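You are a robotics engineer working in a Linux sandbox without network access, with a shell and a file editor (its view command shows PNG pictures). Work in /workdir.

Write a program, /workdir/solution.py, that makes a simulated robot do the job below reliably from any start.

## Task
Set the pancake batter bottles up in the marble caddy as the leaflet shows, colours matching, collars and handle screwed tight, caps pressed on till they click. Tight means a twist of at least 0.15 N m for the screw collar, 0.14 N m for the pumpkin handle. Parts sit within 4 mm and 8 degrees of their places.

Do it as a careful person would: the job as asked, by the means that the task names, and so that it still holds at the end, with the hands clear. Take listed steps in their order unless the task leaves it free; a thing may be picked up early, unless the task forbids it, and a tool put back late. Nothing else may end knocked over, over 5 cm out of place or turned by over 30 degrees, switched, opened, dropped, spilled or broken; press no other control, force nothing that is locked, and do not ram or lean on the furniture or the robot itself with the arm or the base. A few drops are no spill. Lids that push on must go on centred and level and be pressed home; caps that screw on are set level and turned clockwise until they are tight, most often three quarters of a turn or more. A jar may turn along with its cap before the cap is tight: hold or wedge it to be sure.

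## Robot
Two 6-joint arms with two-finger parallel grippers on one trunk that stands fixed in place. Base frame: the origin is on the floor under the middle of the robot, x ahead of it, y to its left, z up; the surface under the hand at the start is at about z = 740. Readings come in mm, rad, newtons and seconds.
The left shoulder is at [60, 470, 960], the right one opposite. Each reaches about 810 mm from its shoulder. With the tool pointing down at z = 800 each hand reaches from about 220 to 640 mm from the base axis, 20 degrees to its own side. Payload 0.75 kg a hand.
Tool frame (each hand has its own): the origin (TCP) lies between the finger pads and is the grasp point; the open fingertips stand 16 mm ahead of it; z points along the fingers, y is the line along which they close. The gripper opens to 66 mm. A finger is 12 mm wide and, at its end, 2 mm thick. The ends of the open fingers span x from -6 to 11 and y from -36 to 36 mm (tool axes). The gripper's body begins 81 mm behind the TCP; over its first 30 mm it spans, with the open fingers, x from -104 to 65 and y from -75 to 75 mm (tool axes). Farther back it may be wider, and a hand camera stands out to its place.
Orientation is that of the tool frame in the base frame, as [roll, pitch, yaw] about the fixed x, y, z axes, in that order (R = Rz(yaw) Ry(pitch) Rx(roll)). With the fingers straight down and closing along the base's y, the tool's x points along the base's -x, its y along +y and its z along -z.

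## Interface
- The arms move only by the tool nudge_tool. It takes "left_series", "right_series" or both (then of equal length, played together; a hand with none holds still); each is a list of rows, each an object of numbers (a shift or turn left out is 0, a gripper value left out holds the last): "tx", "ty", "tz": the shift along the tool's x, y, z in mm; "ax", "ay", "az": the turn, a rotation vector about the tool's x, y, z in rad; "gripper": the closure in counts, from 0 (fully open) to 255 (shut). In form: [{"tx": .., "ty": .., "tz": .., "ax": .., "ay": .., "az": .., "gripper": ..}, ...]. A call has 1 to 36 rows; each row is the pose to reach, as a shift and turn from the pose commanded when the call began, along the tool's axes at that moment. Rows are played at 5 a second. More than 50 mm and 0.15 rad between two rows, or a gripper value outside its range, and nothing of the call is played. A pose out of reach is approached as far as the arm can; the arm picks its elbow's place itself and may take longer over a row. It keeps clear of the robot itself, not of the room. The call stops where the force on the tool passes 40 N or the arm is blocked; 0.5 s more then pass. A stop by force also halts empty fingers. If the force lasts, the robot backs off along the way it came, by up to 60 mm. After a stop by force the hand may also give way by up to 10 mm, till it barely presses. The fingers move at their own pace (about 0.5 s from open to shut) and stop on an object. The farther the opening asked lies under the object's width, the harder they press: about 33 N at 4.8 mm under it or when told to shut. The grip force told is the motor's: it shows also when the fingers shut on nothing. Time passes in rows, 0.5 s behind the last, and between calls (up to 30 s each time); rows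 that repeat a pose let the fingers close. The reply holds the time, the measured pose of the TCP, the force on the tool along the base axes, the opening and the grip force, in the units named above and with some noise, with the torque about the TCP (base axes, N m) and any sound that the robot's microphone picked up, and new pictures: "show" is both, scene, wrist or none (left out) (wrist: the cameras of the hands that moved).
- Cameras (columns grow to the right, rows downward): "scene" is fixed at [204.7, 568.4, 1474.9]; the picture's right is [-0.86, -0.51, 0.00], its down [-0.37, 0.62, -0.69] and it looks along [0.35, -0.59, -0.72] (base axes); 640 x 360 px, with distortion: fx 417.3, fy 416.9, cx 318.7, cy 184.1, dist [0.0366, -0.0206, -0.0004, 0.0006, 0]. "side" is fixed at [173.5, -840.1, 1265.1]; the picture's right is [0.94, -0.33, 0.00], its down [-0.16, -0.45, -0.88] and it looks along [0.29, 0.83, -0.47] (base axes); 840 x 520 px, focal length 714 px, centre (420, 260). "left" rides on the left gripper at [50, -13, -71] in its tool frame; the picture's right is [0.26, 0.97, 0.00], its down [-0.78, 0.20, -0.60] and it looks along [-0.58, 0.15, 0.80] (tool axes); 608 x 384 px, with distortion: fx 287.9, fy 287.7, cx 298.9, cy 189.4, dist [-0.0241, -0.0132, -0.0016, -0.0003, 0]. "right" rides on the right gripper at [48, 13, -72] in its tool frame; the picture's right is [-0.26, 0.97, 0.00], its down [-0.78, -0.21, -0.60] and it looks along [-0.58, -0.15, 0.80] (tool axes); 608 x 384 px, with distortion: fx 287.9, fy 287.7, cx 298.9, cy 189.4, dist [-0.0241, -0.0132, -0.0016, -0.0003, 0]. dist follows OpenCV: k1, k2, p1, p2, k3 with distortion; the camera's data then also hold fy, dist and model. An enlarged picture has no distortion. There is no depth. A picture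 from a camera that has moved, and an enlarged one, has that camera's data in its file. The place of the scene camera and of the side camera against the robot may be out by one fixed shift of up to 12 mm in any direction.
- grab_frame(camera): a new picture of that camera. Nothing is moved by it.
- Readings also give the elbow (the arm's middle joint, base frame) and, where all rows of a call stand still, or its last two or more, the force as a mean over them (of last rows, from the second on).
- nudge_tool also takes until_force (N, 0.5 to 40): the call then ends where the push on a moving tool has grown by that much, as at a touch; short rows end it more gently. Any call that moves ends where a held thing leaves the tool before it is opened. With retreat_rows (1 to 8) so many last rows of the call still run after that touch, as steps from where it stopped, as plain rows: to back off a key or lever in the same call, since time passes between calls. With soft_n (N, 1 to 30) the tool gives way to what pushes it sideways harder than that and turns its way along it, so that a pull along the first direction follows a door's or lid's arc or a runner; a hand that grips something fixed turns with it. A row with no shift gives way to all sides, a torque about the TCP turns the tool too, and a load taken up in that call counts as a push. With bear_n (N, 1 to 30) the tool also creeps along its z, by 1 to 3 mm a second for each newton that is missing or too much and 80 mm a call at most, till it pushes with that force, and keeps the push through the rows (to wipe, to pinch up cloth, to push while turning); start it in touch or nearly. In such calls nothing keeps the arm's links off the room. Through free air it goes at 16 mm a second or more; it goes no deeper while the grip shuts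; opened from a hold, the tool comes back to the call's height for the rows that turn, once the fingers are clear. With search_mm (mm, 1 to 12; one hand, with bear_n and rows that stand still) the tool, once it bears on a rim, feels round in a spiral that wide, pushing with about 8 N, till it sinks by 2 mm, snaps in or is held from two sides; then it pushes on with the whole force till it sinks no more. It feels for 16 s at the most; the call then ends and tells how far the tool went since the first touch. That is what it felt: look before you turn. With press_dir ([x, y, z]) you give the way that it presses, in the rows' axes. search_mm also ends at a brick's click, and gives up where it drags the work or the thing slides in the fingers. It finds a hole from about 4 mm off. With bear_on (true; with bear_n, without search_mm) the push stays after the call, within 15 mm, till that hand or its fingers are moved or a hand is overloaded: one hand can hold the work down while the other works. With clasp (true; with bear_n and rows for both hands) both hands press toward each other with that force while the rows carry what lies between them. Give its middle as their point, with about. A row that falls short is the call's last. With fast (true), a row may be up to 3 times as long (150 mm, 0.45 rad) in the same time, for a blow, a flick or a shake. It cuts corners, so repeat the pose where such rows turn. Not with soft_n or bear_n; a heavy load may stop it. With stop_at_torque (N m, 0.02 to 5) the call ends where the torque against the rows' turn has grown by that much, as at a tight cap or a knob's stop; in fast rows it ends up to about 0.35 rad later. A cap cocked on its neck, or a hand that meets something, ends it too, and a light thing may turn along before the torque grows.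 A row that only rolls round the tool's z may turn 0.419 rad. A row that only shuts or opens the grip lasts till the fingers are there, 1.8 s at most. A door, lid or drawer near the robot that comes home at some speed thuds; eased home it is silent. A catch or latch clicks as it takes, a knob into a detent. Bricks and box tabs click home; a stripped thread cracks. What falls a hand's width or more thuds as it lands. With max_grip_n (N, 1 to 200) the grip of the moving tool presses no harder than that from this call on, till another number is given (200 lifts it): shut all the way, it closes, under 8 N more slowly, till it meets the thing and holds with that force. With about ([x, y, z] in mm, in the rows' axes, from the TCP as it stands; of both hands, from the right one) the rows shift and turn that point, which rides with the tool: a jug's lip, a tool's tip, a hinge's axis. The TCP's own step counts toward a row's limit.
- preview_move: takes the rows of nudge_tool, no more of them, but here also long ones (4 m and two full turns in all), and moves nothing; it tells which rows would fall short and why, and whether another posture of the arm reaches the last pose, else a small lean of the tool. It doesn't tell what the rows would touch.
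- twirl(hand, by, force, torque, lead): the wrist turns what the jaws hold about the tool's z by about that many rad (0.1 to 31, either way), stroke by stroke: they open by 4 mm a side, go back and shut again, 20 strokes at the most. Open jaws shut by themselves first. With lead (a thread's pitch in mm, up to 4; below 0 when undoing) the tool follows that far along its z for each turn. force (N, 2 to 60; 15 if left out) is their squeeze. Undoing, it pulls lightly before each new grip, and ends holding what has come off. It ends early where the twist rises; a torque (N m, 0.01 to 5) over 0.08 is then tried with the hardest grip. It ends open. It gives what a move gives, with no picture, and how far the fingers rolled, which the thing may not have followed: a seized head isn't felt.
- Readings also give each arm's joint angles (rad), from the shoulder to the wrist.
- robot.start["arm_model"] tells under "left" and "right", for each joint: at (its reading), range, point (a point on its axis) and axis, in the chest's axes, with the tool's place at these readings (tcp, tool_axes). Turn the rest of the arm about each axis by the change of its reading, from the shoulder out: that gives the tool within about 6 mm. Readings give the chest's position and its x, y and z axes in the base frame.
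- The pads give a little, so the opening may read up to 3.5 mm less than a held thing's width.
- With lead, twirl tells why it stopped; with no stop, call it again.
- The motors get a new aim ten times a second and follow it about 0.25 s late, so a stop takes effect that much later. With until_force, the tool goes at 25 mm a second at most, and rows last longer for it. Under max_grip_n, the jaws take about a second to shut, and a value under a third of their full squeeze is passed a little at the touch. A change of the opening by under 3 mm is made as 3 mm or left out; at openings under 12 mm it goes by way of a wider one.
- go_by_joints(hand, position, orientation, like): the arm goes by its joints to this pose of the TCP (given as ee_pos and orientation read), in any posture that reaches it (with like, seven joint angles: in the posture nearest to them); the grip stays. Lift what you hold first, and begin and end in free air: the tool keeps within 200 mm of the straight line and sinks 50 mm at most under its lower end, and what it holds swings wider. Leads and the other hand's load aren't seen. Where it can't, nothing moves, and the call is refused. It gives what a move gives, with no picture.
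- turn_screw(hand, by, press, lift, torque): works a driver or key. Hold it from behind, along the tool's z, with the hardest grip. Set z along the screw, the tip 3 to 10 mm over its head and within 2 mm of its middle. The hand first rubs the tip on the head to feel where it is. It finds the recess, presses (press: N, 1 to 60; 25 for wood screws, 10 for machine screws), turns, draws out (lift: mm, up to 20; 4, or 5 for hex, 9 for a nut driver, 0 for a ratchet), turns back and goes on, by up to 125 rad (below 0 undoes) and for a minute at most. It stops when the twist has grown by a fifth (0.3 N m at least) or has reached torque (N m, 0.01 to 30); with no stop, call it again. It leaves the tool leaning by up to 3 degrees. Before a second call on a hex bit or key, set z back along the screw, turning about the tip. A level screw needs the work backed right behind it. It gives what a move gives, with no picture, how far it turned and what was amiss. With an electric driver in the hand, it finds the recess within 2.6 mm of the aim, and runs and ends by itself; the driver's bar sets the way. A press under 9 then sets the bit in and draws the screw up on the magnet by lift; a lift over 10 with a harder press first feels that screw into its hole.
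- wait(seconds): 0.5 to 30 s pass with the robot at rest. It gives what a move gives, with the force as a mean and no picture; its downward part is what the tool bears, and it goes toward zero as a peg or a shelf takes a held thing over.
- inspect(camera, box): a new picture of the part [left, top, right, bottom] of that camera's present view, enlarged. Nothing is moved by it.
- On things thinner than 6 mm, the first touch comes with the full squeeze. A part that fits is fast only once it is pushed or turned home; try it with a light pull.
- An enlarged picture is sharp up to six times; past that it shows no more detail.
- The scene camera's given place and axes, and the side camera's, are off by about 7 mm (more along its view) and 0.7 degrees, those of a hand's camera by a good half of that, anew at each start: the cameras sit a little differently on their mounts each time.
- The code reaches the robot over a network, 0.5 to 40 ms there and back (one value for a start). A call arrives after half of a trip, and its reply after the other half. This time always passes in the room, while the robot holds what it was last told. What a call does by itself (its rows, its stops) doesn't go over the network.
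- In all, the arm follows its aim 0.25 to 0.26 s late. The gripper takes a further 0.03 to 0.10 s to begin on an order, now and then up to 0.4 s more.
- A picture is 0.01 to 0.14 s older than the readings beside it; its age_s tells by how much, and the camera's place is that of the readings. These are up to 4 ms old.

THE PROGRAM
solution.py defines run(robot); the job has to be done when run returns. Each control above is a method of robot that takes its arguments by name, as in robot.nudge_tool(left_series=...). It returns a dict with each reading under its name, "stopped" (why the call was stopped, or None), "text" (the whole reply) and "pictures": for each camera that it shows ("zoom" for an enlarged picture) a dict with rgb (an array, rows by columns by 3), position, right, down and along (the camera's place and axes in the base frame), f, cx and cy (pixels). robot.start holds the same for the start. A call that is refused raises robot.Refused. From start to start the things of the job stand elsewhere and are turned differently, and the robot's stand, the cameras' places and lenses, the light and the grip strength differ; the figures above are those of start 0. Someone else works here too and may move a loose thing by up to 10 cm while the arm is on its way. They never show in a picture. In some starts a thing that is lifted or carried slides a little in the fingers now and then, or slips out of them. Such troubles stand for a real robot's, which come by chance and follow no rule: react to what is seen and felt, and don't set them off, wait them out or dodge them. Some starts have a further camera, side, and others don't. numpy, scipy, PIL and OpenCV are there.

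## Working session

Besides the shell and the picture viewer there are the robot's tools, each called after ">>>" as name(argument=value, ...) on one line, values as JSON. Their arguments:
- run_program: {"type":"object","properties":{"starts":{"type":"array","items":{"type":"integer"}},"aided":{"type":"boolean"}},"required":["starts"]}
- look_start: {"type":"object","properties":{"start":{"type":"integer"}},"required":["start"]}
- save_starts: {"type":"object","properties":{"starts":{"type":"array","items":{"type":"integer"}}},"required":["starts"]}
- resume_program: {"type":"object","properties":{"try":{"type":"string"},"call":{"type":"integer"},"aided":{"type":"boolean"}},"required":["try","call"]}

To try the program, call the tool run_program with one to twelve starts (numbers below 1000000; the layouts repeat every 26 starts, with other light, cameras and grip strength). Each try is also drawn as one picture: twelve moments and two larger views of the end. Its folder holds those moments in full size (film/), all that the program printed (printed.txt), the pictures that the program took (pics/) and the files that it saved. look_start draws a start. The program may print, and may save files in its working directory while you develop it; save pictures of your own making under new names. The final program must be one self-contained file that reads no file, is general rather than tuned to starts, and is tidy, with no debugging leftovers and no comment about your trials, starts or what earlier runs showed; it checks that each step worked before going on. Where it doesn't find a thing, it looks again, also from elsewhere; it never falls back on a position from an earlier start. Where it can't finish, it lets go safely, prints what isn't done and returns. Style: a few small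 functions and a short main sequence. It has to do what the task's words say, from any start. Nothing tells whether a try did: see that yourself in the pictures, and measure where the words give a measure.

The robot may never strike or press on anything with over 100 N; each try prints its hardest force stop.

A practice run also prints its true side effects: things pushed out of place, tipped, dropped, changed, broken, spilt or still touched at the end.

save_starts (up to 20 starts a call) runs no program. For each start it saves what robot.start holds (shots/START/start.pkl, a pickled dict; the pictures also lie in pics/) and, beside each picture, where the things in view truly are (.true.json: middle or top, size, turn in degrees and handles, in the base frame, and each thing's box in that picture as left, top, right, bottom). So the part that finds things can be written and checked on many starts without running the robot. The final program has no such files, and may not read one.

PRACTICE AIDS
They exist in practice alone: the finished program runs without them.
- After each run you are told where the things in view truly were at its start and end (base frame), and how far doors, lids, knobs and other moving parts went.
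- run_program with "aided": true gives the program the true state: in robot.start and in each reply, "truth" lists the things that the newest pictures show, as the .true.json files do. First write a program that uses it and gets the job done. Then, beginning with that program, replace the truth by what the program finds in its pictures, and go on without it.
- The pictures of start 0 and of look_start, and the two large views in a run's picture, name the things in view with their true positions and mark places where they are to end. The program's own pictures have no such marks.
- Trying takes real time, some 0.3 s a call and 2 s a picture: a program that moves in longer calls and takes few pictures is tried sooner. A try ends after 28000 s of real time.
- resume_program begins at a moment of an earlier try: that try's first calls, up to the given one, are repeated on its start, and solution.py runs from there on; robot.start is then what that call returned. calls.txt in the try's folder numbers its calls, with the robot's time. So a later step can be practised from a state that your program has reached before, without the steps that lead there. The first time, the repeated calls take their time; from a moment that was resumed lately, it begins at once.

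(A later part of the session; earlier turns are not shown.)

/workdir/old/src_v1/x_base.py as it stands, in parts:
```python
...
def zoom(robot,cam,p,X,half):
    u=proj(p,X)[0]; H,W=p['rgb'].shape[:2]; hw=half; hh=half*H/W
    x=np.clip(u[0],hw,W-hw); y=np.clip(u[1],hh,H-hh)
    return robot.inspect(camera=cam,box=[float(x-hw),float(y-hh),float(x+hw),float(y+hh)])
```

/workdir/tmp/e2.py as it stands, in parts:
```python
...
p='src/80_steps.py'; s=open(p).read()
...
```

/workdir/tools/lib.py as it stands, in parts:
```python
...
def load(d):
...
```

>>> run_program(starts=[116,118,119,120,121,122,123,125,127,129])

```text
start 116: the program ran to its end; ended at 1960 s after 1063 calls; force stops 0; side effects: none; picture: runs/029_start116/film.png
truly, at the start (base frame, mm): batter bottle middle [344.0, 112.0, 795.0], turned 96.0 degrees; piping nozzle middle [625.0, -210.0, 759.0], turned -69.0 degrees; batter bottle middle [516.0, 366.0, 795.0], turned -62.0 degrees; piping nozzle middle [600.0, -264.0, 759.0], turned 23.0 degrees; batter bottle middle [405.0, 252.0, 795.0], turned -132.0 degrees; piping nozzle middle [534.0, -221.0, 759.0], turned 7.0 degrees; screw collar middle [617.0, -353.0, 750.0], turned 35.0 degrees; nozzle cap middle [621.0, -118.0, 751.0], turned 95.0 degrees; screw collar middle [424.0, -150.0, 750.0], turned -92.0 degrees; nozzle cap middle [367.0, -251.0, 751.0], turned 107.0 degrees; screw collar middle [447.0, -267.0, 750.0], turned -171.0 degrees; nozzle cap middle [400.0, -90.0, 751.0], turned 53.0 degrees; pumpkin handle middle [558.0, 199.0, 755.0], turned -127.0 degrees; marble caddy middle [540.0, 40.0, 765.0], turned -90.0 degrees
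truly, at the end (base frame, mm): batter bottle middle [512.0, 90.0, 803.0], turned 180.0 degrees; piping nozzle middle [599.0, 41.0, 869.0], turned -12.0 degrees; batter bottle middle [511.0, -10.0, 803.0], turned 179.0 degrees; piping nozzle middle [511.0, -10.0, 869.0], turned 19.0 degrees; batter bottle middle [599.0, 41.0, 803.0], turned -90.0 degrees; piping nozzle middle [511.0, 91.0, 869.0], turned 63.0 degrees; screw collar middle [512.0, 90.0, 846.0], turned -123.0 degrees; nozzle cap middle [511.0, 91.0, 887.0], turned 123.0 degrees; screw collar middle [511.0, -10.0, 846.0], turned -143.0 degrees; nozzle cap middle [511.0, -10.0, 887.0], turned -4.0 degrees; screw collar middle [599.0, 41.0, 846.0], turned 13.0 degrees; nozzle cap middle [599.0, 41.0, 887.0], turned 79.0 degrees; pumpkin handle middle [540.0, 40.0, 864.0], turned -25.0 degrees; sugar pumpkin middle [430.0, 490.0, 769.0], turned -90.0 degrees; fence biscuit middle [430.0, 572.0, 771.0], turned -90.0 degrees; bat biscuit middle [485.0, 580.0, 781.0], turned -90.0 degrees
The orange collar is tight at 0.35 N m.
Trouble: the green collar is not where it was.
The green collar is tight at 0.38 N m.
The purple collar is tight at 0.31 N m.
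The handle is tight at 0.28 N m.

start 118: the program ran to its end; ended at 2019 s after 1010 calls; force stops 0; side effects: none; picture: runs/029_start118/film.png
truly, at the start (base frame, mm): batter bottle middle [445.0, 136.0, 795.0], turned -135.0 degrees; piping nozzle middle [436.0, 213.0, 759.0], turned -68.0 degrees; batter bottle middle [541.0, 196.0, 795.0], turned 78.0 degrees; piping nozzle middle [659.0, -299.0, 759.0], turned 135.0 degrees; batter bottle middle [497.0, 300.0, 795.0], turned -46.0 degrees; piping nozzle middle [314.0, -144.0, 759.0], turned -44.0 degrees; screw collar middle [572.0, -271.0, 750.0], turned 136.0 degrees; nozzle cap middle [458.0, -457.0, 751.0], turned 154.0 degrees; screw collar middle [347.0, -15.0, 750.0], turned 62.0 degrees; nozzle cap middle [393.0, -134.0, 751.0], turned 63.0 degrees; screw collar middle [457.0, -240.0, 750.0], turned 93.0 degrees; nozzle cap middle [517.0, -292.0, 751.0], turned -33.0 degrees; pumpkin handle middle [757.0, 266.0, 755.0], turned -131.0 degrees; marble caddy middle [540.0, -60.0, 765.0], turned -90.0 degrees; sugar pumpkin middle [430.0, 390.0, 769.0], turned -90.0 degrees; handle rest middle [650.0, 240.0, 760.0], turned -90.0 degrees
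truly, at the end (base frame, mm): batter bottle middle [511.0, -10.0, 803.0], turned -92.0 degrees; piping nozzle middle [598.0, -61.0, 869.0], turned -124.0 degrees; batter bottle middle [511.0, -110.0, 803.0], turned 89.0 degrees; piping nozzle middle [510.0, -10.0, 869.0], turned 154.0 degrees; batter bottle middle [598.0, -61.0, 803.0], turned 180.0 degrees; piping nozzle middle [510.0, -110.0, 869.0], turned -137.0 degrees; screw collar middle [511.0, -10.0, 846.0], turned 21.0 degrees; nozzle cap middle [510.0, -10.0, 887.0], turned 69.0 degrees; screw collar middle [511.0, -110.0, 846.0], turned -102.0 degrees; nozzle cap middle [510.0, -110.0, 887.0], turned 105.0 degrees; screw collar middle [598.0, -61.0, 846.0], turned -35.0 degrees; nozzle cap middle [598.0, -61.0, 887.0], turned 20.0 degrees; pumpkin handle middle [540.0, -60.0, 864.0], turned 162.0 degrees; sugar pumpkin middle [430.0, 390.0, 769.0], turned -90.0 degrees; fence biscuit middle [430.0, 472.0, 771.0], turned -90.0 degrees; bat biscuit middle [485.0, 480.0, 781.0], turned -90.0 degrees
Trouble: the left arm was stopped: stopped in row 4 (left hand): the held thing left the tool; the commanded pose is now the measured one.
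The orange collar is tight at 0.43 N m.
Trouble: the right arm was stopped: stopped in row 5 (right hand): the held thing left the tool; the commanded pose is now the measured one.
The green collar is tight at 0.36 N m.
The purple collar is tight at 0.32 N m.
Trouble: the right arm was stopped: stopped in row 9 (right hand): the held thing left the tool; the commanded pose is now the measured one.
The handle is tight at 0.30 N m.

start 119: the program ran to its end; ended at 1835 s after 958 calls; force stops 0; side effects: none; picture: runs/029_start119/film.png
truly, at the start (base frame, mm): batter bottle middle [726.0, 286.0, 795.0], turned 52.0 degrees; piping nozzle middle [345.0, -335.0, 759.0], turned 73.0 degrees; batter bottle middle [484.0, 110.0, 795.0], turned 2.0 degrees; piping nozzle middle [474.0, -267.0, 759.0], turned 169.0 degrees; batter bottle middle [376.0, -99.0, 795.0], turned 79.0 degrees; piping nozzle middle [497.0, -375.0, 759.0], turned 105.0 degrees; screw collar middle [327.0, -234.0, 750.0], turned 117.0 degrees; nozzle cap middle [359.0, -484.0, 751.0], turned 104.0 degrees; screw collar middle [417.0, -321.0, 750.0], turned -83.0 degrees; nozzle cap middle [406.0, -173.0, 751.0], turned -29.0 degrees; screw collar middle [716.0, -347.0, 750.0], turned 83.0 degrees; nozzle cap middle [432.0, -450.0, 751.0], turned 87.0 degrees; pumpkin handle middle [427.0, 192.0, 755.0], turned -98.0 degrees; sugar pumpkin middle [430.0, 340.0, 769.0], turned -90.0 degrees; marble caddy middle [540.0, -110.0, 765.0], turned -90.0 degrees; handle rest middle [650.0, 190.0, 760.0], turned -90.0 degrees
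truly, at the end (base frame, mm): batter bottle middle [511.0, -60.0, 803.0], turned 0.0 degrees; piping nozzle middle [511.0, -161.0, 869.0], turned 174.0 degrees; batter bottle middle [511.0, -160.0, 803.0], turned -90.0 degrees; piping nozzle middle [511.0, -59.0, 869.0], turned 121.0 degrees; batter bottle middle [598.0, -110.0, 803.0], turned -1.0 degrees; piping nozzle middle [597.0, -110.0, 869.0], turned 51.0 degrees; screw collar middle [511.0, -60.0, 846.0], turned 60.0 degrees; nozzle cap middle [511.0, -59.0, 887.0], turned 33.0 degrees; screw collar middle [511.0, -160.0, 846.0], turned -141.0 degrees; nozzle cap middle [511.0, -161.0, 887.0], turned 4.0 degrees; screw collar middle [598.0, -110.0, 846.0], turned -85.0 degrees; nozzle cap middle [597.0, -110.0, 887.0], turned 2.0 degrees; pumpkin handle middle [540.0, -110.0, 864.0], turned 169.0 degrees; fence biscuit middle [430.0, 422.0, 771.0], turned -90.0 degrees; sugar pumpkin middle [430.0, 340.0, 769.0], turned -90.0 degrees; bat biscuit middle [485.0, 430.0, 781.0], turned -90.0 degrees
Trouble: the orange collar is not where it was.
The orange collar is tight at 0.28 N m.
The green collar is tight at 0.29 N m.
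The purple collar is tight at 0.29 N m.
The handle is tight at 0.32 N m.

start 120: the program ran to its end; ended at 1844 s after 965 calls; force stops 0; side effects: none; picture: runs/029_start120/film.png
truly, at the start (base frame, mm): batter bottle middle [389.0, 12.0, 795.0], turned 166.0 degrees; piping nozzle middle [499.0, -92.0, 759.0], turned 80.0 degrees; batter bottle middle [512.0, 417.0, 795.0], turned 84.0 degrees; piping nozzle middle [277.0, -128.0, 759.0], turned -27.0 degrees; batter bottle middle [795.0, 380.0, 795.0], turned -18.0 degrees; piping nozzle middle [412.0, -131.0, 759.0], turned 98.0 degrees; screw collar middle [556.0, -252.0, 750.0], turned -23.0 degrees; nozzle cap middle [623.0, -200.0, 751.0], turned 36.0 degrees; screw collar middle [285.0, -7.0, 750.0], turned 41.0 degrees; nozzle cap middle [673.0, -172.0, 751.0], turned -167.0 degrees; screw collar middle [371.0, 223.0, 750.0], turned 17.0 degrees; nozzle cap middle [645.0, -51.0, 751.0], turned -10.0 degrees; pumpkin handle middle [492.0, 262.0, 755.0], turned -16.0 degrees; marble caddy middle [540.0, 90.0, 765.0], turned -90.0 degrees
truly, at the end (base frame, mm): batter bottle middle [512.0, 140.0, 803.0], turned 180.0 degrees; piping nozzle middle [511.0, 39.0, 869.0], turned 12.0 degrees; batter bottle middle [511.0, 40.0, 803.0], turned 0.0 degrees; piping nozzle middle [511.0, 140.0, 869.0], turned -13.0 degrees; batter bottle middle [598.0, 90.0, 803.0], turned 0.0 degrees; piping nozzle middle [598.0, 89.0, 869.0], turned 166.0 degrees; screw collar middle [512.0, 140.0, 846.0], turned -96.0 degrees; nozzle cap middle [511.0, 140.0, 887.0], turned 17.0 degrees; screw collar middle [511.0, 40.0, 846.0], turned -60.0 degrees; nozzle cap middle [511.0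, 39.0, 887.0], turned -147.0 degrees; screw collar middle [598.0, 90.0, 846.0], turned -120.0 degrees; nozzle cap middle [598.0, 89.0, 887.0], turned -12.0 degrees; pumpkin handle middle [540.0, 90.0, 864.0], turned -8.0 degrees; sugar pumpkin middle [430.0, 540.0, 769.0], turned -90.0 degrees; fence biscuit middle [430.0, 622.0, 771.0], turned -90.0 degrees; bat biscuit middle [485.0, 630.0, 781.0], turned -90.0 degrees
The orange collar is tight at 0.30 N m.
The green collar is tight at 0.31 N m.
The purple collar is tight at 0.30 N m.
The handle is tight at 0.29 N m.

start 121: the program ran to its end; ended at 413 s after 123 calls; force stops 0; side effects: none; picture: runs/029_start121/film.png
truly, at the start (base frame, mm): batter bottle middle [610.0, 367.0, 795.0], turned -101.0 degrees; piping nozzle middle [469.0, -250.0, 759.0], turned 174.0 degrees; batter bottle middle [356.0, 116.0, 795.0], turned -147.0 degrees; piping nozzle middle [347.0, -91.0, 759.0], turned -99.0 degrees; batter bottle middle [574.0, 255.0, 795.0], turned 35.0 degrees; piping nozzle middle [376.0, -225.0, 759.0], turned 106.0 degrees; screw collar middle [726.0, -336.0, 750.0], turned -43.0 degrees; nozzle cap middle [436.0, -151.0, 751.0], turned -26.0 degrees; screw collar middle [563.0, -283.0, 750.0], turned 72.0 degrees; nozzle cap middle [607.0, -204.0, 751.0], turned 4.0 degrees; screw collar middle [423.0, -400.0, 750.0], turned 135.0 degrees; nozzle cap middle [527.0, -190.0, 751.0], turned 124.0 degrees; pumpkin handle middle [423.0, 273.0, 755.0], turned -79.0 degrees; marble caddy middle [540.0, -10.0, 765.0], turned -90.0 degrees; sugar pumpkin middle [430.0, 440.0, 769.0], turned -90.0 degrees; handle rest middle [650.0, 290.0, 760.0], turned -90.0 degrees
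truly, at the end (base frame, mm): batter bottle middle [610.0, 367.0, 795.0], turned -101.0 degrees; piping nozzle middle [469.0, -250.0, 759.0], turned 174.0 degrees; batter bottle middle [356.0, 116.0, 795.0], turned -147.0 degrees; piping nozzle middle [347.0, -91.0, 759.0], turned -99.0 degrees; batter bottle middle [656.0, 28.0, 762.0], turned 19.0 degrees; piping nozzle middle [376.0, -225.0, 759.0], turned 106.0 degrees; screw collar middle [726.0, -336.0, 750.0], turned -43.0 degrees; nozzle cap middle [436.0, -151.0, 751.0], turned -26.0 degrees; screw collar middle [563.0, -283.0, 750.0], turned 72.0 degrees; nozzle cap middle [607.0, -204.0, 751.0], turned 4.0 degrees; screw collar middle [423.0, -400.0, 750.0], turned 135.0 degrees; nozzle cap middle [527.0, -190.0, 751.0], turned 124.0 degrees; pumpkin handle middle [423.0, 273.0, 755.0], turned -79.0 degrees; sugar pumpkin middle [430.0, 440.0, 769.0], turned -90.0 degrees; fence biscuit middle [430.0, 522.0, 771.0], turned -90.0 degrees; bat biscuit middle [485.0, 530.0, 781.0], turned -90.0 degrees
Trouble: the left arm was stopped: stopped in row 16 (left hand): the held thing left the tool; the commanded pose is now the measured one.
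Trouble: no way to take up the purple bottle.
Trouble: no way to take up the purple bottle.
Trouble: no way to take up the purple bottle.
Trouble: no way to take up the purple bottle.
Trouble: no way to take up the purple bottle.
Not done: the purple bottle.
Not done: the green bottle.
Not done: the orange bottle.
Not done: the purple nozzle.
Not done: the green nozzle.
Not done: the orange nozzle.
Not done: the orange collar.
Not done: the green collar.
Not done: the purple collar.
Not done: the purple cap.
Not done: the green cap.
Not done: the orange cap.
Not done: the pumpkin handle.

start 122: the program ran to its end; ended at 2074 s after 1156 calls; force stops 0; side effects: none; picture: runs/029_start122/film.png
truly, at the start (base frame, mm): batter bottle middle [487.0, 147.0, 795.0], turned 165.0 degrees; piping nozzle middle [646.0, -342.0, 759.0], turned -95.0 degrees; batter bottle middle [785.0, 235.0, 795.0], turned 30.0 degrees; piping nozzle middle [385.0, -58.0, 759.0], turned 117.0 degrees; batter bottle middle [740.0, 341.0, 795.0], turned -159.0 degrees; piping nozzle middle [573.0, -173.0, 759.0], turned 152.0 degrees; screw collar middle [452.0, -273.0, 750.0], turned 36.0 degrees; nozzle cap middle [442.0, -196.0, 751.0], turned -151.0 degrees; screw collar middle [277.0, -48.0, 750.0], turned -16.0 degrees; nozzle cap middle [518.0, -170.0, 751.0], turned 118.0 degrees; screw collar middle [522.0, -300.0, 750.0], turned 80.0 degrees; nozzle cap middle [628.0, -154.0, 751.0], turned 90.0 degrees; pumpkin handle middle [419.0, 278.0, 766.0], turned -47.0 degrees; sugar pumpkin middle [312.0, 367.0, 769.0], turned -97.0 degrees; marble caddy middle [540.0, -10.0, 765.0], turned -90.0 degrees; roof biscuit middle [432.0, 443.0, 792.0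], turned -97.0 degrees
truly, at the end (base frame, mm): batter bottle middle [510.0, 39.0, 803.0], turned 180.0 degrees; piping nozzle middle [511.0, -60.0, 869.0], turned -63.0 degrees; batter bottle middle [510.0, -60.0, 803.0], turned -90.0 degrees; piping nozzle middle [599.0, -10.0, 869.0], turned 67.0 degrees; batter bottle middle [598.0, -10.0, 803.0], turned 179.0 degrees; piping nozzle middle [511.0, 39.0, 869.0], turned 126.0 degrees; screw collar middle [510.0, 39.0, 846.0], turned -149.0 degrees; nozzle cap middle [511.0, 39.0, 887.0], turned -176.0 degrees; screw collar middle [510.0, -60.0, 846.0], turned 108.0 degrees; nozzle cap middle [511.0, -60.0, 887.0], turned 122.0 degrees; screw collar middle [598.0, -10.0, 846.0], turned -116.0 degrees; nozzle cap middle [599.0, -10.0, 887.0], turned 81.0 degrees; pumpkin handle middle [540.0, -10.0, 864.0], turned -2.0 degrees; bat biscuit middle [377.0, 450.0, 781.0], turned -97.0 degrees; sugar pumpkin middle [312.0, 367.0, 769.0], turned -97.0 degrees; roof biscuit middle [432.0, 443.0, 792.0], turned -97.0 degrees
The orange collar is tight at 0.29 N m.
The green collar is tight at 0.34 N m.
The purple collar is tight at 0.28 N m.
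The handle is tight at 0.32 N m.

start 123: the program ran to its end; ended at 1899 s after 1009 calls; force stops 0; side effects: none; picture: runs/029_start123/film.png
truly, at the start (base frame, mm): batter bottle middle [336.0, 34.0, 795.0], turned 163.0 degrees; piping nozzle middle [458.0, -142.0, 759.0], turned -96.0 degrees; batter bottle middle [433.0, 147.0, 795.0], turned -51.0 degrees; piping nozzle middle [608.0, -225.0, 759.0], turned 170.0 degrees; batter bottle middle [618.0, 158.0, 795.0], turned -118.0 degrees; piping nozzle middle [530.0, -183.0, 759.0], turned 7.0 degrees; screw collar middle [374.0, -100.0, 750.0], turned 31.0 degrees; nozzle cap middle [549.0, -387.0, 751.0], turned -23.0 degrees; screw collar middle [623.0, -344.0, 750.0], turned -64.0 degrees; nozzle cap middle [611.0, -186.0, 751.0], turned 173.0 degrees; screw collar middle [442.0, -323.0, 750.0], turned 149.0 degrees; nozzle cap middle [370.0, -189.0, 751.0], turned 59.0 degrees; pumpkin handle middle [397.0, 294.0, 755.0], turned -89.0 degrees; marble caddy middle [540.0, -10.0, 765.0], turned -90.0 degrees; sugar pumpkin middle [430.0, 440.0, 769.0], turned -90.0 degrees; leaflet middle [772.0, -52.0, 873.0], turned -87.0 degrees
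truly, at the end (base frame, mm): batter bottle middle [511.0, 40.0, 803.0], turned 90.0 degrees; piping nozzle middle [598.0, -10.0, 869.0], turned -159.0 degrees; batter bottle middle [511.0, -60.0, 803.0], turned -1.0 degrees; piping nozzle middle [511.0, 40.0, 869.0], turned 157.0 degrees; batter bottle middle [597.0, -10.0, 803.0], turned -90.0 degrees; piping nozzle middle [511.0, -60.0, 869.0], turned 42.0 degrees; screw collar middle [511.0, 40.0, 846.0], turned -86.0 degrees; nozzle cap middle [511.0, 40.0, 887.0], turned -21.0 degrees; screw collar middle [511.0, -60.0, 846.0], turned 162.0 degrees; nozzle cap middle [511.0, -60.0, 887.0], turned -177.0 degrees; screw collar middle [597.0, -10.0, 846.0], turned -52.0 degrees; nozzle cap middle [598.0, -10.0, 887.0], turned 99.0 degrees; pumpkin handle middle [540.0, -10.0, 864.0], turned 47.0 degrees; sugar pumpkin middle [430.0, 440.0, 769.0], turned -90.0 degrees; fence biscuit middle [430.0, 522.0, 771.0], turned -90.0 degrees; bat biscuit middle [485.0, 530.0, 781.0], turned -90.0 degrees
The orange collar is tight at 0.36 N m.
The green collar is tight at 0.31 N m.
The purple collar is tight at 0.30 N m.
The handle is tight at 0.31 N m.

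start 125: the program ran to its end; ended at 1980 s after 1104 calls; force stops 0; side effects: none; picture: runs/029_start125/film.png
truly, at the start (base frame, mm): batter bottle middle [394.0, 174.0, 795.0], turned -20.0 degrees; piping nozzle middle [447.0, -117.0, 759.0], turned 33.0 degrees; batter bottle middle [509.0, 284.0, 795.0], turned 11.0 degrees; piping nozzle middle [359.0, -24.0, 759.0], turned 18.0 degrees; batter bottle middle [630.0, 257.0, 795.0], turned -97.0 degrees; piping nozzle middle [512.0, -148.0, 759.0], turned -33.0 degrees; screw collar middle [489.0, -296.0, 750.0], turned 106.0 degrees; nozzle cap middle [545.0, -197.0, 751.0], turned -68.0 degrees; screw collar middle [383.0, -153.0, 750.0], turned 16.0 degrees; nozzle cap middle [603.0, -181.0, 751.0], turned -61.0 degrees; screw collar middle [425.0, -345.0, 750.0], turned 21.0 degrees; nozzle cap middle [641.0, -141.0, 751.0], turned -8.0 degrees; pumpkin handle middle [344.0, 346.0, 755.0], turned 114.0 degrees; marble caddy middle [540.0, 40.0, 765.0], turned -90.0 degrees; sugar pumpkin middle [430.0, 490.0, 769.0], turned -90.0 degrees; handle rest middle [650.0, 340.0, 760.0], turned -90.0 degrees
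truly, at the end (base frame, mm): batter bottle middle [511.0, 90.0, 803.0], turned -91.0 degrees; piping nozzle middle [510.0, -10.0, 869.0], turned 89.0 degrees; batter bottle middle [511.0, -10.0, 803.0], turned -90.0 degrees; piping nozzle middle [598.0, 39.0, 869.0], turned 53.0 degrees; batter bottle middle [598.0, 40.0, 803.0], turned -90.0 degrees; piping nozzle middle [510.0, 90.0, 869.0], turned 8.0 degrees; screw collar middle [511.0, 90.0, 846.0], turned -117.0 degrees; nozzle cap middle [510.0, 90.0, 887.0], turned -30.0 degrees; screw collar middle [511.0, -10.0, 846.0], turned 166.0 degrees; nozzle cap middle [510.0, -10.0, 887.0], turned -34.0 degrees; screw collar middle [598.0, 40.0, 846.0], turned -162.0 degrees; nozzle cap middle [598.0, 39.0, 887.0], turned 58.0 degrees; pumpkin handle middle [540.0, 40.0, 864.0], turned -31.0 degrees; sugar pumpkin middle [430.0, 490.0, 769.0], turned -90.0 degrees; fence biscuit middle [430.0, 572.0, 771.0], turned -90.0 degrees; bat biscuit middle [485.0, 580.0, 781.0], turned -90.0 degrees
The orange collar is tight at 0.31 N m.
The green collar is tight at 0.29 N m.
The purple collar is tight at 0.34 N m.
The handle is tight at 0.50 N m.

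start 127: the program ran to its end; ended at 1979 s after 1056 calls; force stops 0; side effects: none; picture: runs/029_start127/film.png
truly, at the start (base frame, mm): batter bottle middle [397.0, 197.0, 795.0], turned -123.0 degrees; piping nozzle middle [598.0, -274.0, 759.0], turned -32.0 degrees; batter bottle middle [499.0, 312.0, 795.0], turned -1.0 degrees; piping nozzle middle [427.0, -327.0, 759.0], turned -53.0 degrees; batter bottle middle [472.0, 175.0, 795.0], turned -8.0 degrees; piping nozzle middle [417.0, -243.0, 759.0], turned 51.0 degrees; screw collar middle [539.0, -189.0, 750.0], turned -13.0 degrees; nozzle cap middle [689.0, -368.0, 751.0], turned -176.0 degrees; screw collar middle [525.0, -353.0, 750.0], turned -17.0 degrees; nozzle cap middle [748.0, -327.0, 751.0], turned 68.0 degrees; screw collar middle [653.0, -183.0, 750.0], turned -159.0 degrees; nozzle cap middle [369.0, -220.0, 751.0], turned -177.0 degrees; pumpkin handle middle [592.0, 155.0, 755.0], turned -163.0 degrees; marble caddy middle [540.0, -10.0, 765.0], turned -90.0 degrees
truly, at the end (base frame, mm): batter bottle middle [511.0, 40.0, 803.0], turned -180.0 degrees; piping nozzle middle [598.0, -11.0, 869.0], turned 23.0 degrees; batter bottle middle [511.0, -60.0, 803.0], turned -91.0 degrees; piping nozzle middle [511.0, 39.0, 869.0], turned -131.0 degrees; batter bottle middle [598.0, -11.0, 803.0], turned 90.0 degrees; piping nozzle middle [512.0, -60.0, 869.0], turned -44.0 degrees; screw collar middle [511.0, 40.0, 846.0], turned 142.0 degrees; nozzle cap middle [511.0, 39.0, 887.0], turned -156.0 degrees; screw collar middle [511.0, -60.0, 846.0], turned -96.0 degrees; nozzle cap middle [512.0, -60.0, 887.0], turned 159.0 degrees; screw collar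 middle [598.0, -11.0, 846.0], turned 19.0 degrees; nozzle cap middle [598.0, -11.0, 887.0], turned 69.0 degrees; pumpkin handle middle [540.0, -10.0, 864.0], turned 43.0 degrees; sugar pumpkin middle [430.0, 440.0, 769.0], turned -90.0 degrees; fence biscuit middle [430.0, 522.0, 771.0], turned -90.0 degrees; bat biscuit middle [485.0, 530.0, 781.0], turned -90.0 degrees
Trouble: the nozzle is not where it was.
The orange collar is tight at 0.30 N m.
The green collar is tight at 0.32 N m.
The purple collar is tight at 0.50 N m.
The handle is tight at 0.30 N m.

start 129: the program ran to its end; ended at 1654 s after 902 calls; force stops 0; side effects: none; picture: runs/029_start129/film.png
truly, at the start (base frame, mm): batter bottle middle [464.0, 155.0, 795.0], turned -16.0 degrees; piping nozzle middle [416.0, -268.0, 759.0], turned -15.0 degrees; batter bottle middle [572.0, 224.0, 795.0], turned 13.0 degrees; piping nozzle middle [634.0, -243.0, 759.0], turned -79.0 degrees; batter bottle middle [387.0, 325.0, 795.0], turned -26.0 degrees; piping nozzle middle [473.0, -200.0, 759.0], turned -10.0 degrees; screw collar middle [387.0, 36.0, 750.0], turned -39.0 degrees; nozzle cap middle [639.0, -138.0, 751.0], turned -39.0 degrees; screw collar middle [464.0, -424.0, 750.0], turned 9.0 degrees; nozzle cap middle [558.0, -184.0, 751.0], turned 18.0 degrees; screw collar middle [351.0, -92.0, 750.0], turned 104.0 degrees; nozzle cap middle [554.0, -246.0, 751.0], turned -108.0 degrees; pumpkin handle middle [310.0, 134.0, 755.0], turned 77.0 degrees; marble caddy middle [540.0, -10.0, 765.0], turned -90.0 degrees; sugar pumpkin middle [430.0, 440.0, 769.0], turned -90.0 degrees; handle rest middle [650.0, 290.0, 760.0], turned -90.0 degrees
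truly, at the end (base frame, mm): batter bottle middle [511.0, 40.0, 803.0], turned 0.0 degrees; piping nozzle middle [598.0, -10.0, 869.0], turned -66.0 degrees; batter bottle middle [511.0, -60.0, 803.0], turned -92.0 degrees; piping nozzle middle [511.0, 40.0, 869.0], turned -31.0 degrees; batter bottle middle [598.0, -10.0, 803.0], turned -92.0 degrees; piping nozzle middle [511.0, -60.0, 869.0], turned 51.0 degrees; screw collar middle [511.0, 40.0, 846.0], turned 115.0 degrees; nozzle cap middle [511.0, 40.0, 887.0], turned -31.0 degrees; screw collar middle [511.0, -60.0, 846.0], turned -180.0 degrees; nozzle cap middle [511.0, -60.0, 887.0], turned 57.0 degrees; screw collar middle [598.0, -10.0, 846.0], turned -37.0 degrees; nozzle cap middle [598.0, -10.0, 887.0], turned -127.0 degrees; pumpkin handle middle [540.0, -10.0, 864.0], turned 0.0 degrees; sugar pumpkin middle [430.0, 440.0, 769.0], turned -90.0 degrees; fence biscuit middle [430.0, 522.0, 771.0], turned -90.0 degrees; bat biscuit middle [485.0, 530.0, 781.0], turned -90.0 degrees
The orange collar is tight at 0.29 N m.
The green collar is tight at 0.34 N m.
The purple collar is tight at 0.35 N m.
The handle is tight at 0.32 N m.
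```

```bash
cd /workdir; ls runs/029_start121/film; sed -n 20,34p runs/029_start121/calls.txt
```

```text
00_0s.png
01_17s.png
02_40s.png
03_85s.png
04_101s.png
05_119s.png
06_168s.png
07_204s.png
08_251s.png
09_300s.png
10_366s.png
11_413s.png
20 78.8 s nudge_tool
21 80.3 s nudge_tool
22 82.4 s nudge_tool
23 83.6 s nudge_tool
24 84.9 s nudge_tool
25 89.3 s nudge_tool
26 90.4 s nudge_tool
27 94.8 s nudge_tool
28 95.5 s nudge_tool
29 97.7 s nudge_tool
30 99.4 s nudge_tool
31 101.4 s nudge_tool
32 105.0 s nudge_tool
33 106.7 s nudge_tool
34 109.5 s nudge_tool
```

View /workdir/runs/029_start121/film.png

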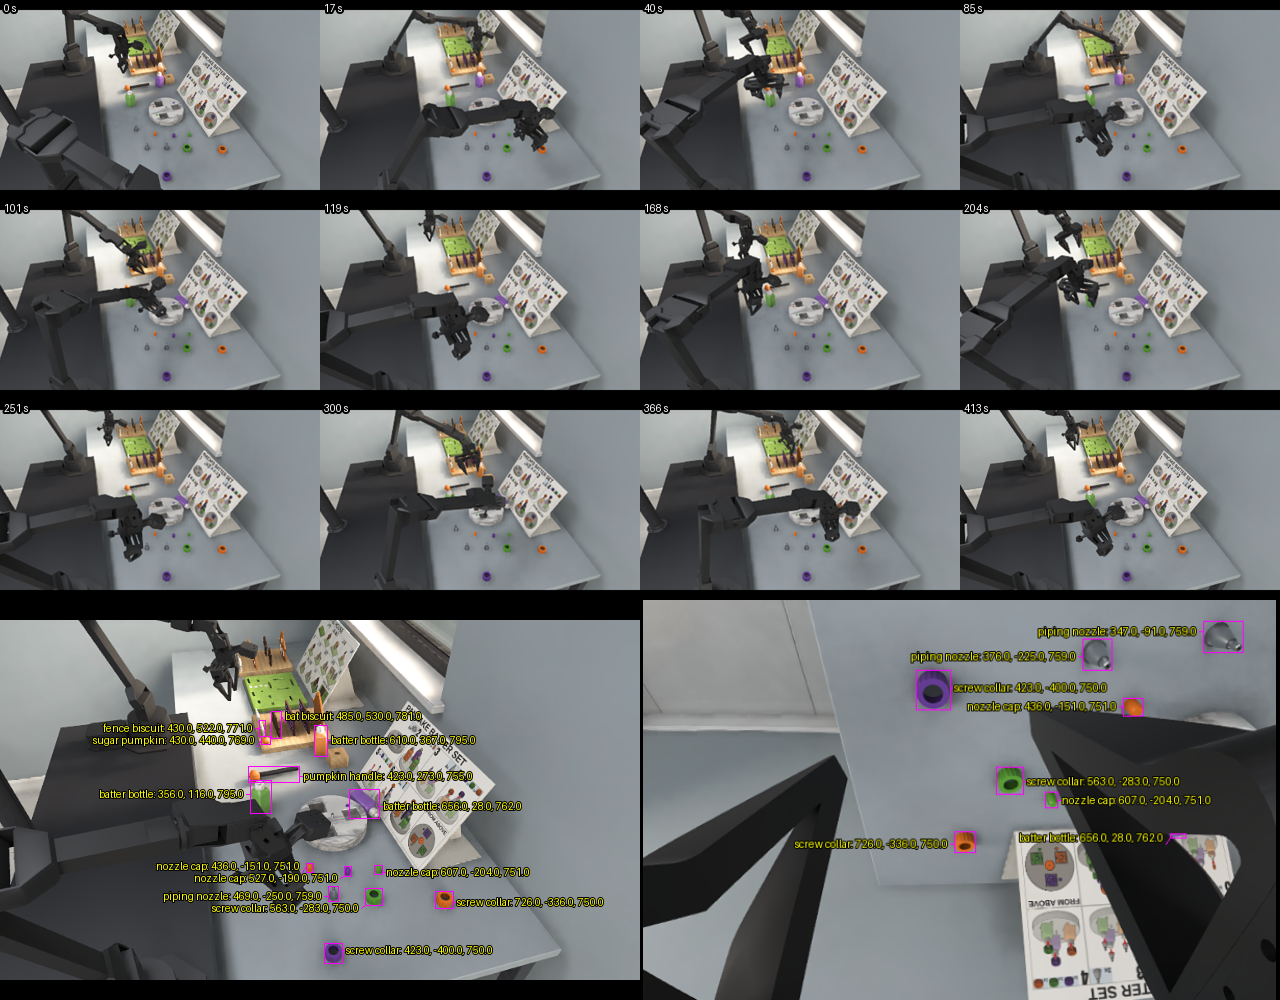

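```bash
cd /workdir; python3 - <<'EOF'
import glob,cv2,numpy as np
ims=[]
for s in (116,118,119,120,122,123,125,127,129):
    f=sorted(glob.glob(f'runs/029_start{s}/pics/*zoom.png'),key=lambda p:int(p.split('/')[-1].split('_')[0]))[-1]
    im=cv2.imread(f); im=cv2.resize(im,(456,288)); cv2.putText(im,str(s),(5,20),0,0.7,(0,0,255),2); ims.append(im)
cv2.imwrite('tmp/end029.png',np.vstack([np.hstack(ims[i:i+3]) for i in (0,3,6)]))
EOF
```

```text
(no output)
```

View /workdir/tmp/end029.png

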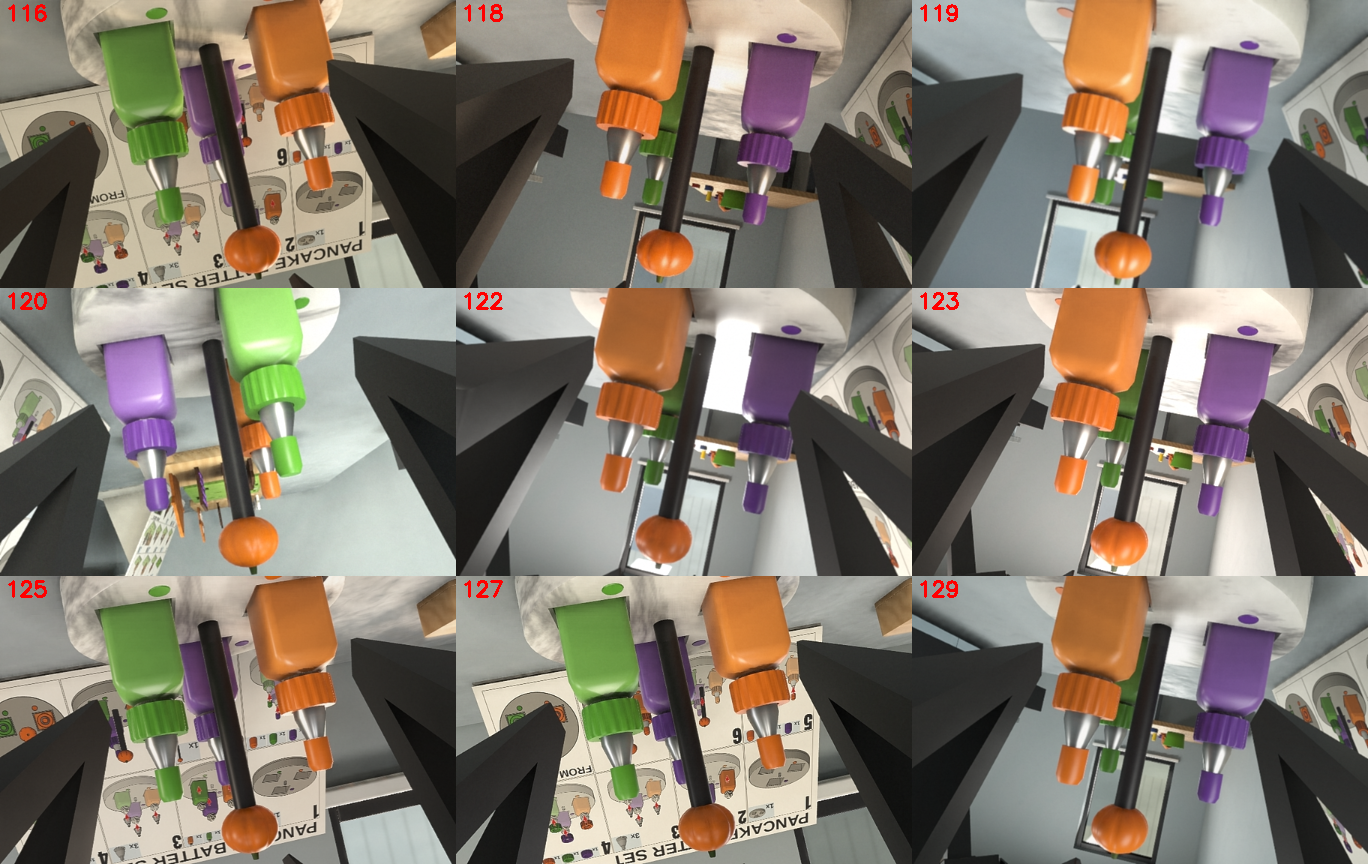

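```bash
cd /workdir; cat tmp/lie.py; cat tools/off2.py | head -40; ls runs/029_start121/pics | tail -3; python3 -c "
import json,glob
d=json.load(open(glob.glob('shots/17/pics/*scene.true.json')[0]))
for t in d:
    if t['name'] in('leaflet','marble caddy'): print(t)"
```

```text
import sys
src=open('/workdir/tmp/hp.py').read().split("if __name__")[0]; exec(src)
rng=np.random.default_rng(int(sys.argv[1]))
LOG=[]
def pick(cell,arm,thing,hold): arm.held,arm.grasp=thing,np.linalg.inv(hold)
def set_down(cell,arm,pose):
    t=arm.held; t.pose=pose; arm.held=None; t.part=PARTS[t.kind]; t.come_to_rest(); LOG.append(f'{t.pose[:2,3].round()} l{lean(t.pose)/DEG:.0f}')
_e=end_pose
def end_pose(way,t,p): LOG.append(nm(way)); return _e(way,t,p)
Cell.go=lambda *a,**k:None
for k in range(int(sys.argv[2])):
  for kind,tilt in eval(sys.argv[3]):
    S=rng.integers(26); arms,things,blocks=layout(S); r=R(); r.start=pickle.load(open(f'/workdir/shots/{S}/start.pkl','rb')); c=Cell(r); c.clutter=blocks
    for t in c.things:
        o=[o for o in things if (o.kind,o.colour)==(t.kind,t.colour)][0]; things.remove(o); t.pose=o.pose
    n=rng.integers(3); idx=[i for i,s in enumerate(STEPS) if s[0]==kind][n]
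    for kd,col in STEPS[:idx]:
        t=[t for t in c.things if t.kind==kd and t.colour in(col,None) and t.seat is None][0]; t.seat=shift(*POCKETS[col],t.part.home); t.pose=c.caddy.pose@t.seat
    col=STEPS[idx][1]; t=[t for t in c.things if t.kind==kind and t.colour in(col,None) and t.seat is None][0]
    while 1:
        spot=t.pose[:2,3]+rng.normal(size=2)*40; P=list(resting_poses(t,spot,[tilt],5)); P=P[rng.integers(len(P))]
        if clearance(carry(P,t.points),c.blocks(t))>5: break
    t.pose=P; LOG.clear(); t0=time.time()
    try: fetch(c,t,c.caddy.pose@shift(*POCKETS[col],t.part.loose)); res='ok'
    except Failed as e: res='FAIL'
    print(kind,tilt,'S',S,spot.round(),f'h{np.degrees(np.arctan2(P[1,2],P[0,2])):.0f}',res,*LOG,f'{time.time()-t0:.0f}s',flush=True)
"""Offline helpers on run folders: exec this, then sv(run) -> (cell, views), ck(run, pattern) -> cell."""
import sys,types,pickle,glob,os,time
os.chdir('/workdir'); exec(''.join(open(f).read() for f in sorted(glob.glob('/workdir/src/[1-9]*.py'))))
np.set_printoptions(precision=2, suppress=True, linewidth=170)
_m=sys.modules['devmod']=types.ModuleType('devmod')
for _c in(Cell,Arm,Thing,Piece,View,Part): setattr(_m,_c.__name__,_c)
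_m.Part=type('Part',(tuple,),{'__new__':lambda c,*a:Part(*a) if len(a)==len(Part._fields) else PARTS['caddy']})
def sv(run,i=0): return pickle.load(open(sorted(glob.glob(f'/workdir/runs/{run}/survey*.dat'))[i],'rb'))
def ck(run,pat): return pickle.load(open(sorted(glob.glob(f'/workdir/runs/{run}/c*{pat}*.pkl'))[0],'rb'))[0]
def ready(run):
    "first survey with the calibration of the first checkpoint"
    c0,views=sv(run); c=ck(run,'')
    for a,b in zip(c0.arms,c.arms): a.zero,a.mount,a.stand=b.zero,b.mount,b.stand
    for v in views: v.place()
    return c,views
def topview(cell,scale=0.6,extra=None):
    im=np.full((int(720*scale),int(1360*scale),3),255,np.uint8); P=lambda x,y:(int((680-y)*scale),int((900-x)*scale))
    for x,y,r,t in sorted(cell.clutter.tolist() if extra is None else extra.tolist(),key=lambda b:b[3]):
        col=cv2.applyColorMap(np.uint8([[np.clip((t-740)/200*255,0,255)]]),cv2.COLORMAP_JET)[0,0].tolist(); cv2.circle(im,P(x,y),int(r*scale),col,-1)
    for x,y,r,t in columns(cell.besides()): cv2.circle(im,P(x,y),int(r*scale),(0,0,0),1)
    return im
def ortho(views,z=0,scale=0.6):
    g=np.stack(np.meshgrid(np.arange(900,180,-1/scale),np.arange(680,-680,-1/scale),indexing='ij'),-1); pts=np.dstack([g,np.full(g.shape[:2],TABLE+z)])
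    L=[]
    for v in views:
        px=v.project(pts).astype(np.float32); m=cv2.remap(v.clear(),px,None,cv2.INTER_NEAREST); a=cv2.remap(v.rgb,px,None,cv2.INTER_LINEAR).astype(np.float32); a[m==0]=np.nan; L.append(a)
    import warnings; warnings.simplefilter('ignore')
    return np.nan_to_num(np.nanmedian(L,0)).astype(np.uint8)[...,::-1]
def fix(c):
    for t in c.things: t.part=PARTS[t.kind]; t.failed_grasps=[]; t.pieces=pieces_of(t.kind,t.colour)
    return c
def at_call(c,run,n):
    "sets the arms to the readings of call n"
    blk=re.search(rf'^{n} (nudge_tool|wait).*?(?=^\d+ \w+ \{{|\Z)',open(f'/workdir/runs/{run}/texts.txt').read(),re.S|re.M)[0]
    r={k:eval(v) for k,v in re.findall(r'^((?:left|right)_[a-z_ ]+): ([-\[0-9].*)$',blk,re.M) if 'mean' not in v}
    for a in c.arms: a.read(r)
150_left.png
150_right.json
150_right.pngTraceback (most recent call last):
  File "<string>", line 5, in <module>
    if t['name'] in('leaflet','marble caddy'): print(t)
       ~^^^^^^^^
TypeError: string indices must be integers, not 'str'
```

```bash
cd /workdir; cat tmp/hp.py | head -30; cat tools/drop.py; python3 -c "
import json,glob
d=json.load(open(glob.glob('shots/17/pics/*scene.true.json')[0]))
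for t in d['things']:
    if t['name'] in('leaflet','marble caddy'): print(t)"; cp runs/029_start121/pics/150_left.png tmp/a.png; ls runs/029_start121/pics | sed -n '1,400p' | grep png | tail -32 | tr '\n' ' '
```

```text
exec(open('/workdir/tools/lib.py').read())
def cell_of(S):
    arms,things,blocks=layout(S); r=R(); r.start=pickle.load(open(f'/workdir/shots/{S}/start.pkl','rb')); c=Cell(r); c.clutter=blocks
    for t in c.things:
        o=[o for o in things if (o.kind,o.colour)==(t.kind,t.colour)][0]; things.remove(o); t.pose=o.pose
    n=0
    for t in c.things:
        if t.kind in('caddy','handle','block'): continue
        col=t.colour or COLOURS[n]; n+=t.colour is None
        t.seat=shift(*POCKETS[col],t.part.home); t.pose=c.caddy.pose@t.seat
    return c
nm=lambda w:f'[{w.arm.name[0]} {w.ease:.2f} s{np.degrees(w.slant):.0f} h{np.degrees(w.heading):.0f}>{np.degrees(w.end_heading):.0f}]'
if __name__=='__main__':
  for S in range(26):
    c=cell_of(S); h=[t for t in c.things if t.kind=='handle'][0]; place=c.caddy.pose@shift(z=42); t0=time.time()
    starts,ends=c.eases(h,h.pose),c.eases(h,place,25); t1=time.time()-t0
    side=c.eases(h,shift(-130,0,17)@place,25); e2={a:np.minimum(ends[a],side[a]) for a in ends}
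    w=best_transfer(h,starts,e2); h.part=HANDLE_ROD; rod=c.eases(h,h.pose); h.part=PARTS['handle']
    print(S,nm(w),nm(best_transfer(h,starts,ends)),'pumpkin',[round(starts[a].max(),2) for a in c.arms],'rod',[round(rod[a].max(),2) for a in c.arms],'end45',[round(e2[a][33].max(),2) for a in c.arms],round(t1,2))


# dev test: drop parts on purpose, then recover them as far as hovering over their place
def spill(cell,thing,rng):
    starts=cell.eases(thing,thing.part,thing.pose); way=best_transfer(thing,starts,starts); arm=way.arm
    pick(cell,arm,thing,grasp(thing.part,way.heading,way.slant))
    poses=np.array([shift(z=10)@p for p in free_poses(cell,thing,80)]); poses=(poses[:,None]@turn(2,HEADINGS[::3])).reshape(-1,4,4)
    e=carry_ease(arm,poses@np.linalg.inv(arm.grasp),cell.blocks(thing)); ok=np.flatnonzero(e>0.5)
    cell.go(arm,poses[rng.choice(ok)]@np.linalg.inv(arm.grasp)); arm.grip(OPEN); lift(arm,30)
def run(robot):
    cell=Cell(robot); rng=np.random.default_rng(int(abs(robot.start['left_ee_pos'][0])*10))
    try:
        cell.get_to_know()
        for kind in open('/workdir/tmp/drop').read().split():
            thing=[t for t in cell.things if t.kind==kind][rng.integers(3)]; log('#### drop',thing)
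            try: spill(cell,thing,rng)
            except (Failed,ValueError) as e: log('spill failed',e)
            def again(cell):
                withdraw(cell); cell.look_again(); save(cell,'found')
                t=max([t for t in cell.besides() if t.kind==kind],key=lambda t:lean(t.pose)+0.1*(t is thing)); t.part=PARTS[kind]
                log('   state',t,t.pose[:3,3].round(),lean(t.pose)/DEG)
                arm,place=fetch(cell,t,cell.caddy.pose@shift(*POCKETS[t.colour or 'green'],t.part.loose+20)); look_in_hand(cell,arm); log('#### fetched',t,'lean',lean(t.pose)/DEG); withdraw(cell)
            persist(cell,*[again]*3)
        withdraw(cell)
    except Exception: log(traceback.format_exc()); print(traceback.format_exc()[-200:])
{'name': 'marble caddy', 'centre': [540.0, -10.0, 765.0], 'size': [200.0, 200.0, 50.0], 'yaw': -90.0, 'tilt': 0, 'foot_top_z': [740.0, 790.0], 'box': [266, 164, 333, 220]}
128_left.png 128_right.png 134_left.png 134_right.png 135_left.png 135_right.png 136_left.png 136_right.png 137_left.png 137_right.png 138_left.png 138_right.png 139_left.png 139_right.png 141_left.png 141_right.png 142_left.png 142_right.png 143_left.png 143_right.png 144_left.png 144_right.png 145_left.png 145_right.png 146_left.png 146_right.png 147_left.png 147_right.png 148_left.png 148_right.png 150_left.png 150_right.png 
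```

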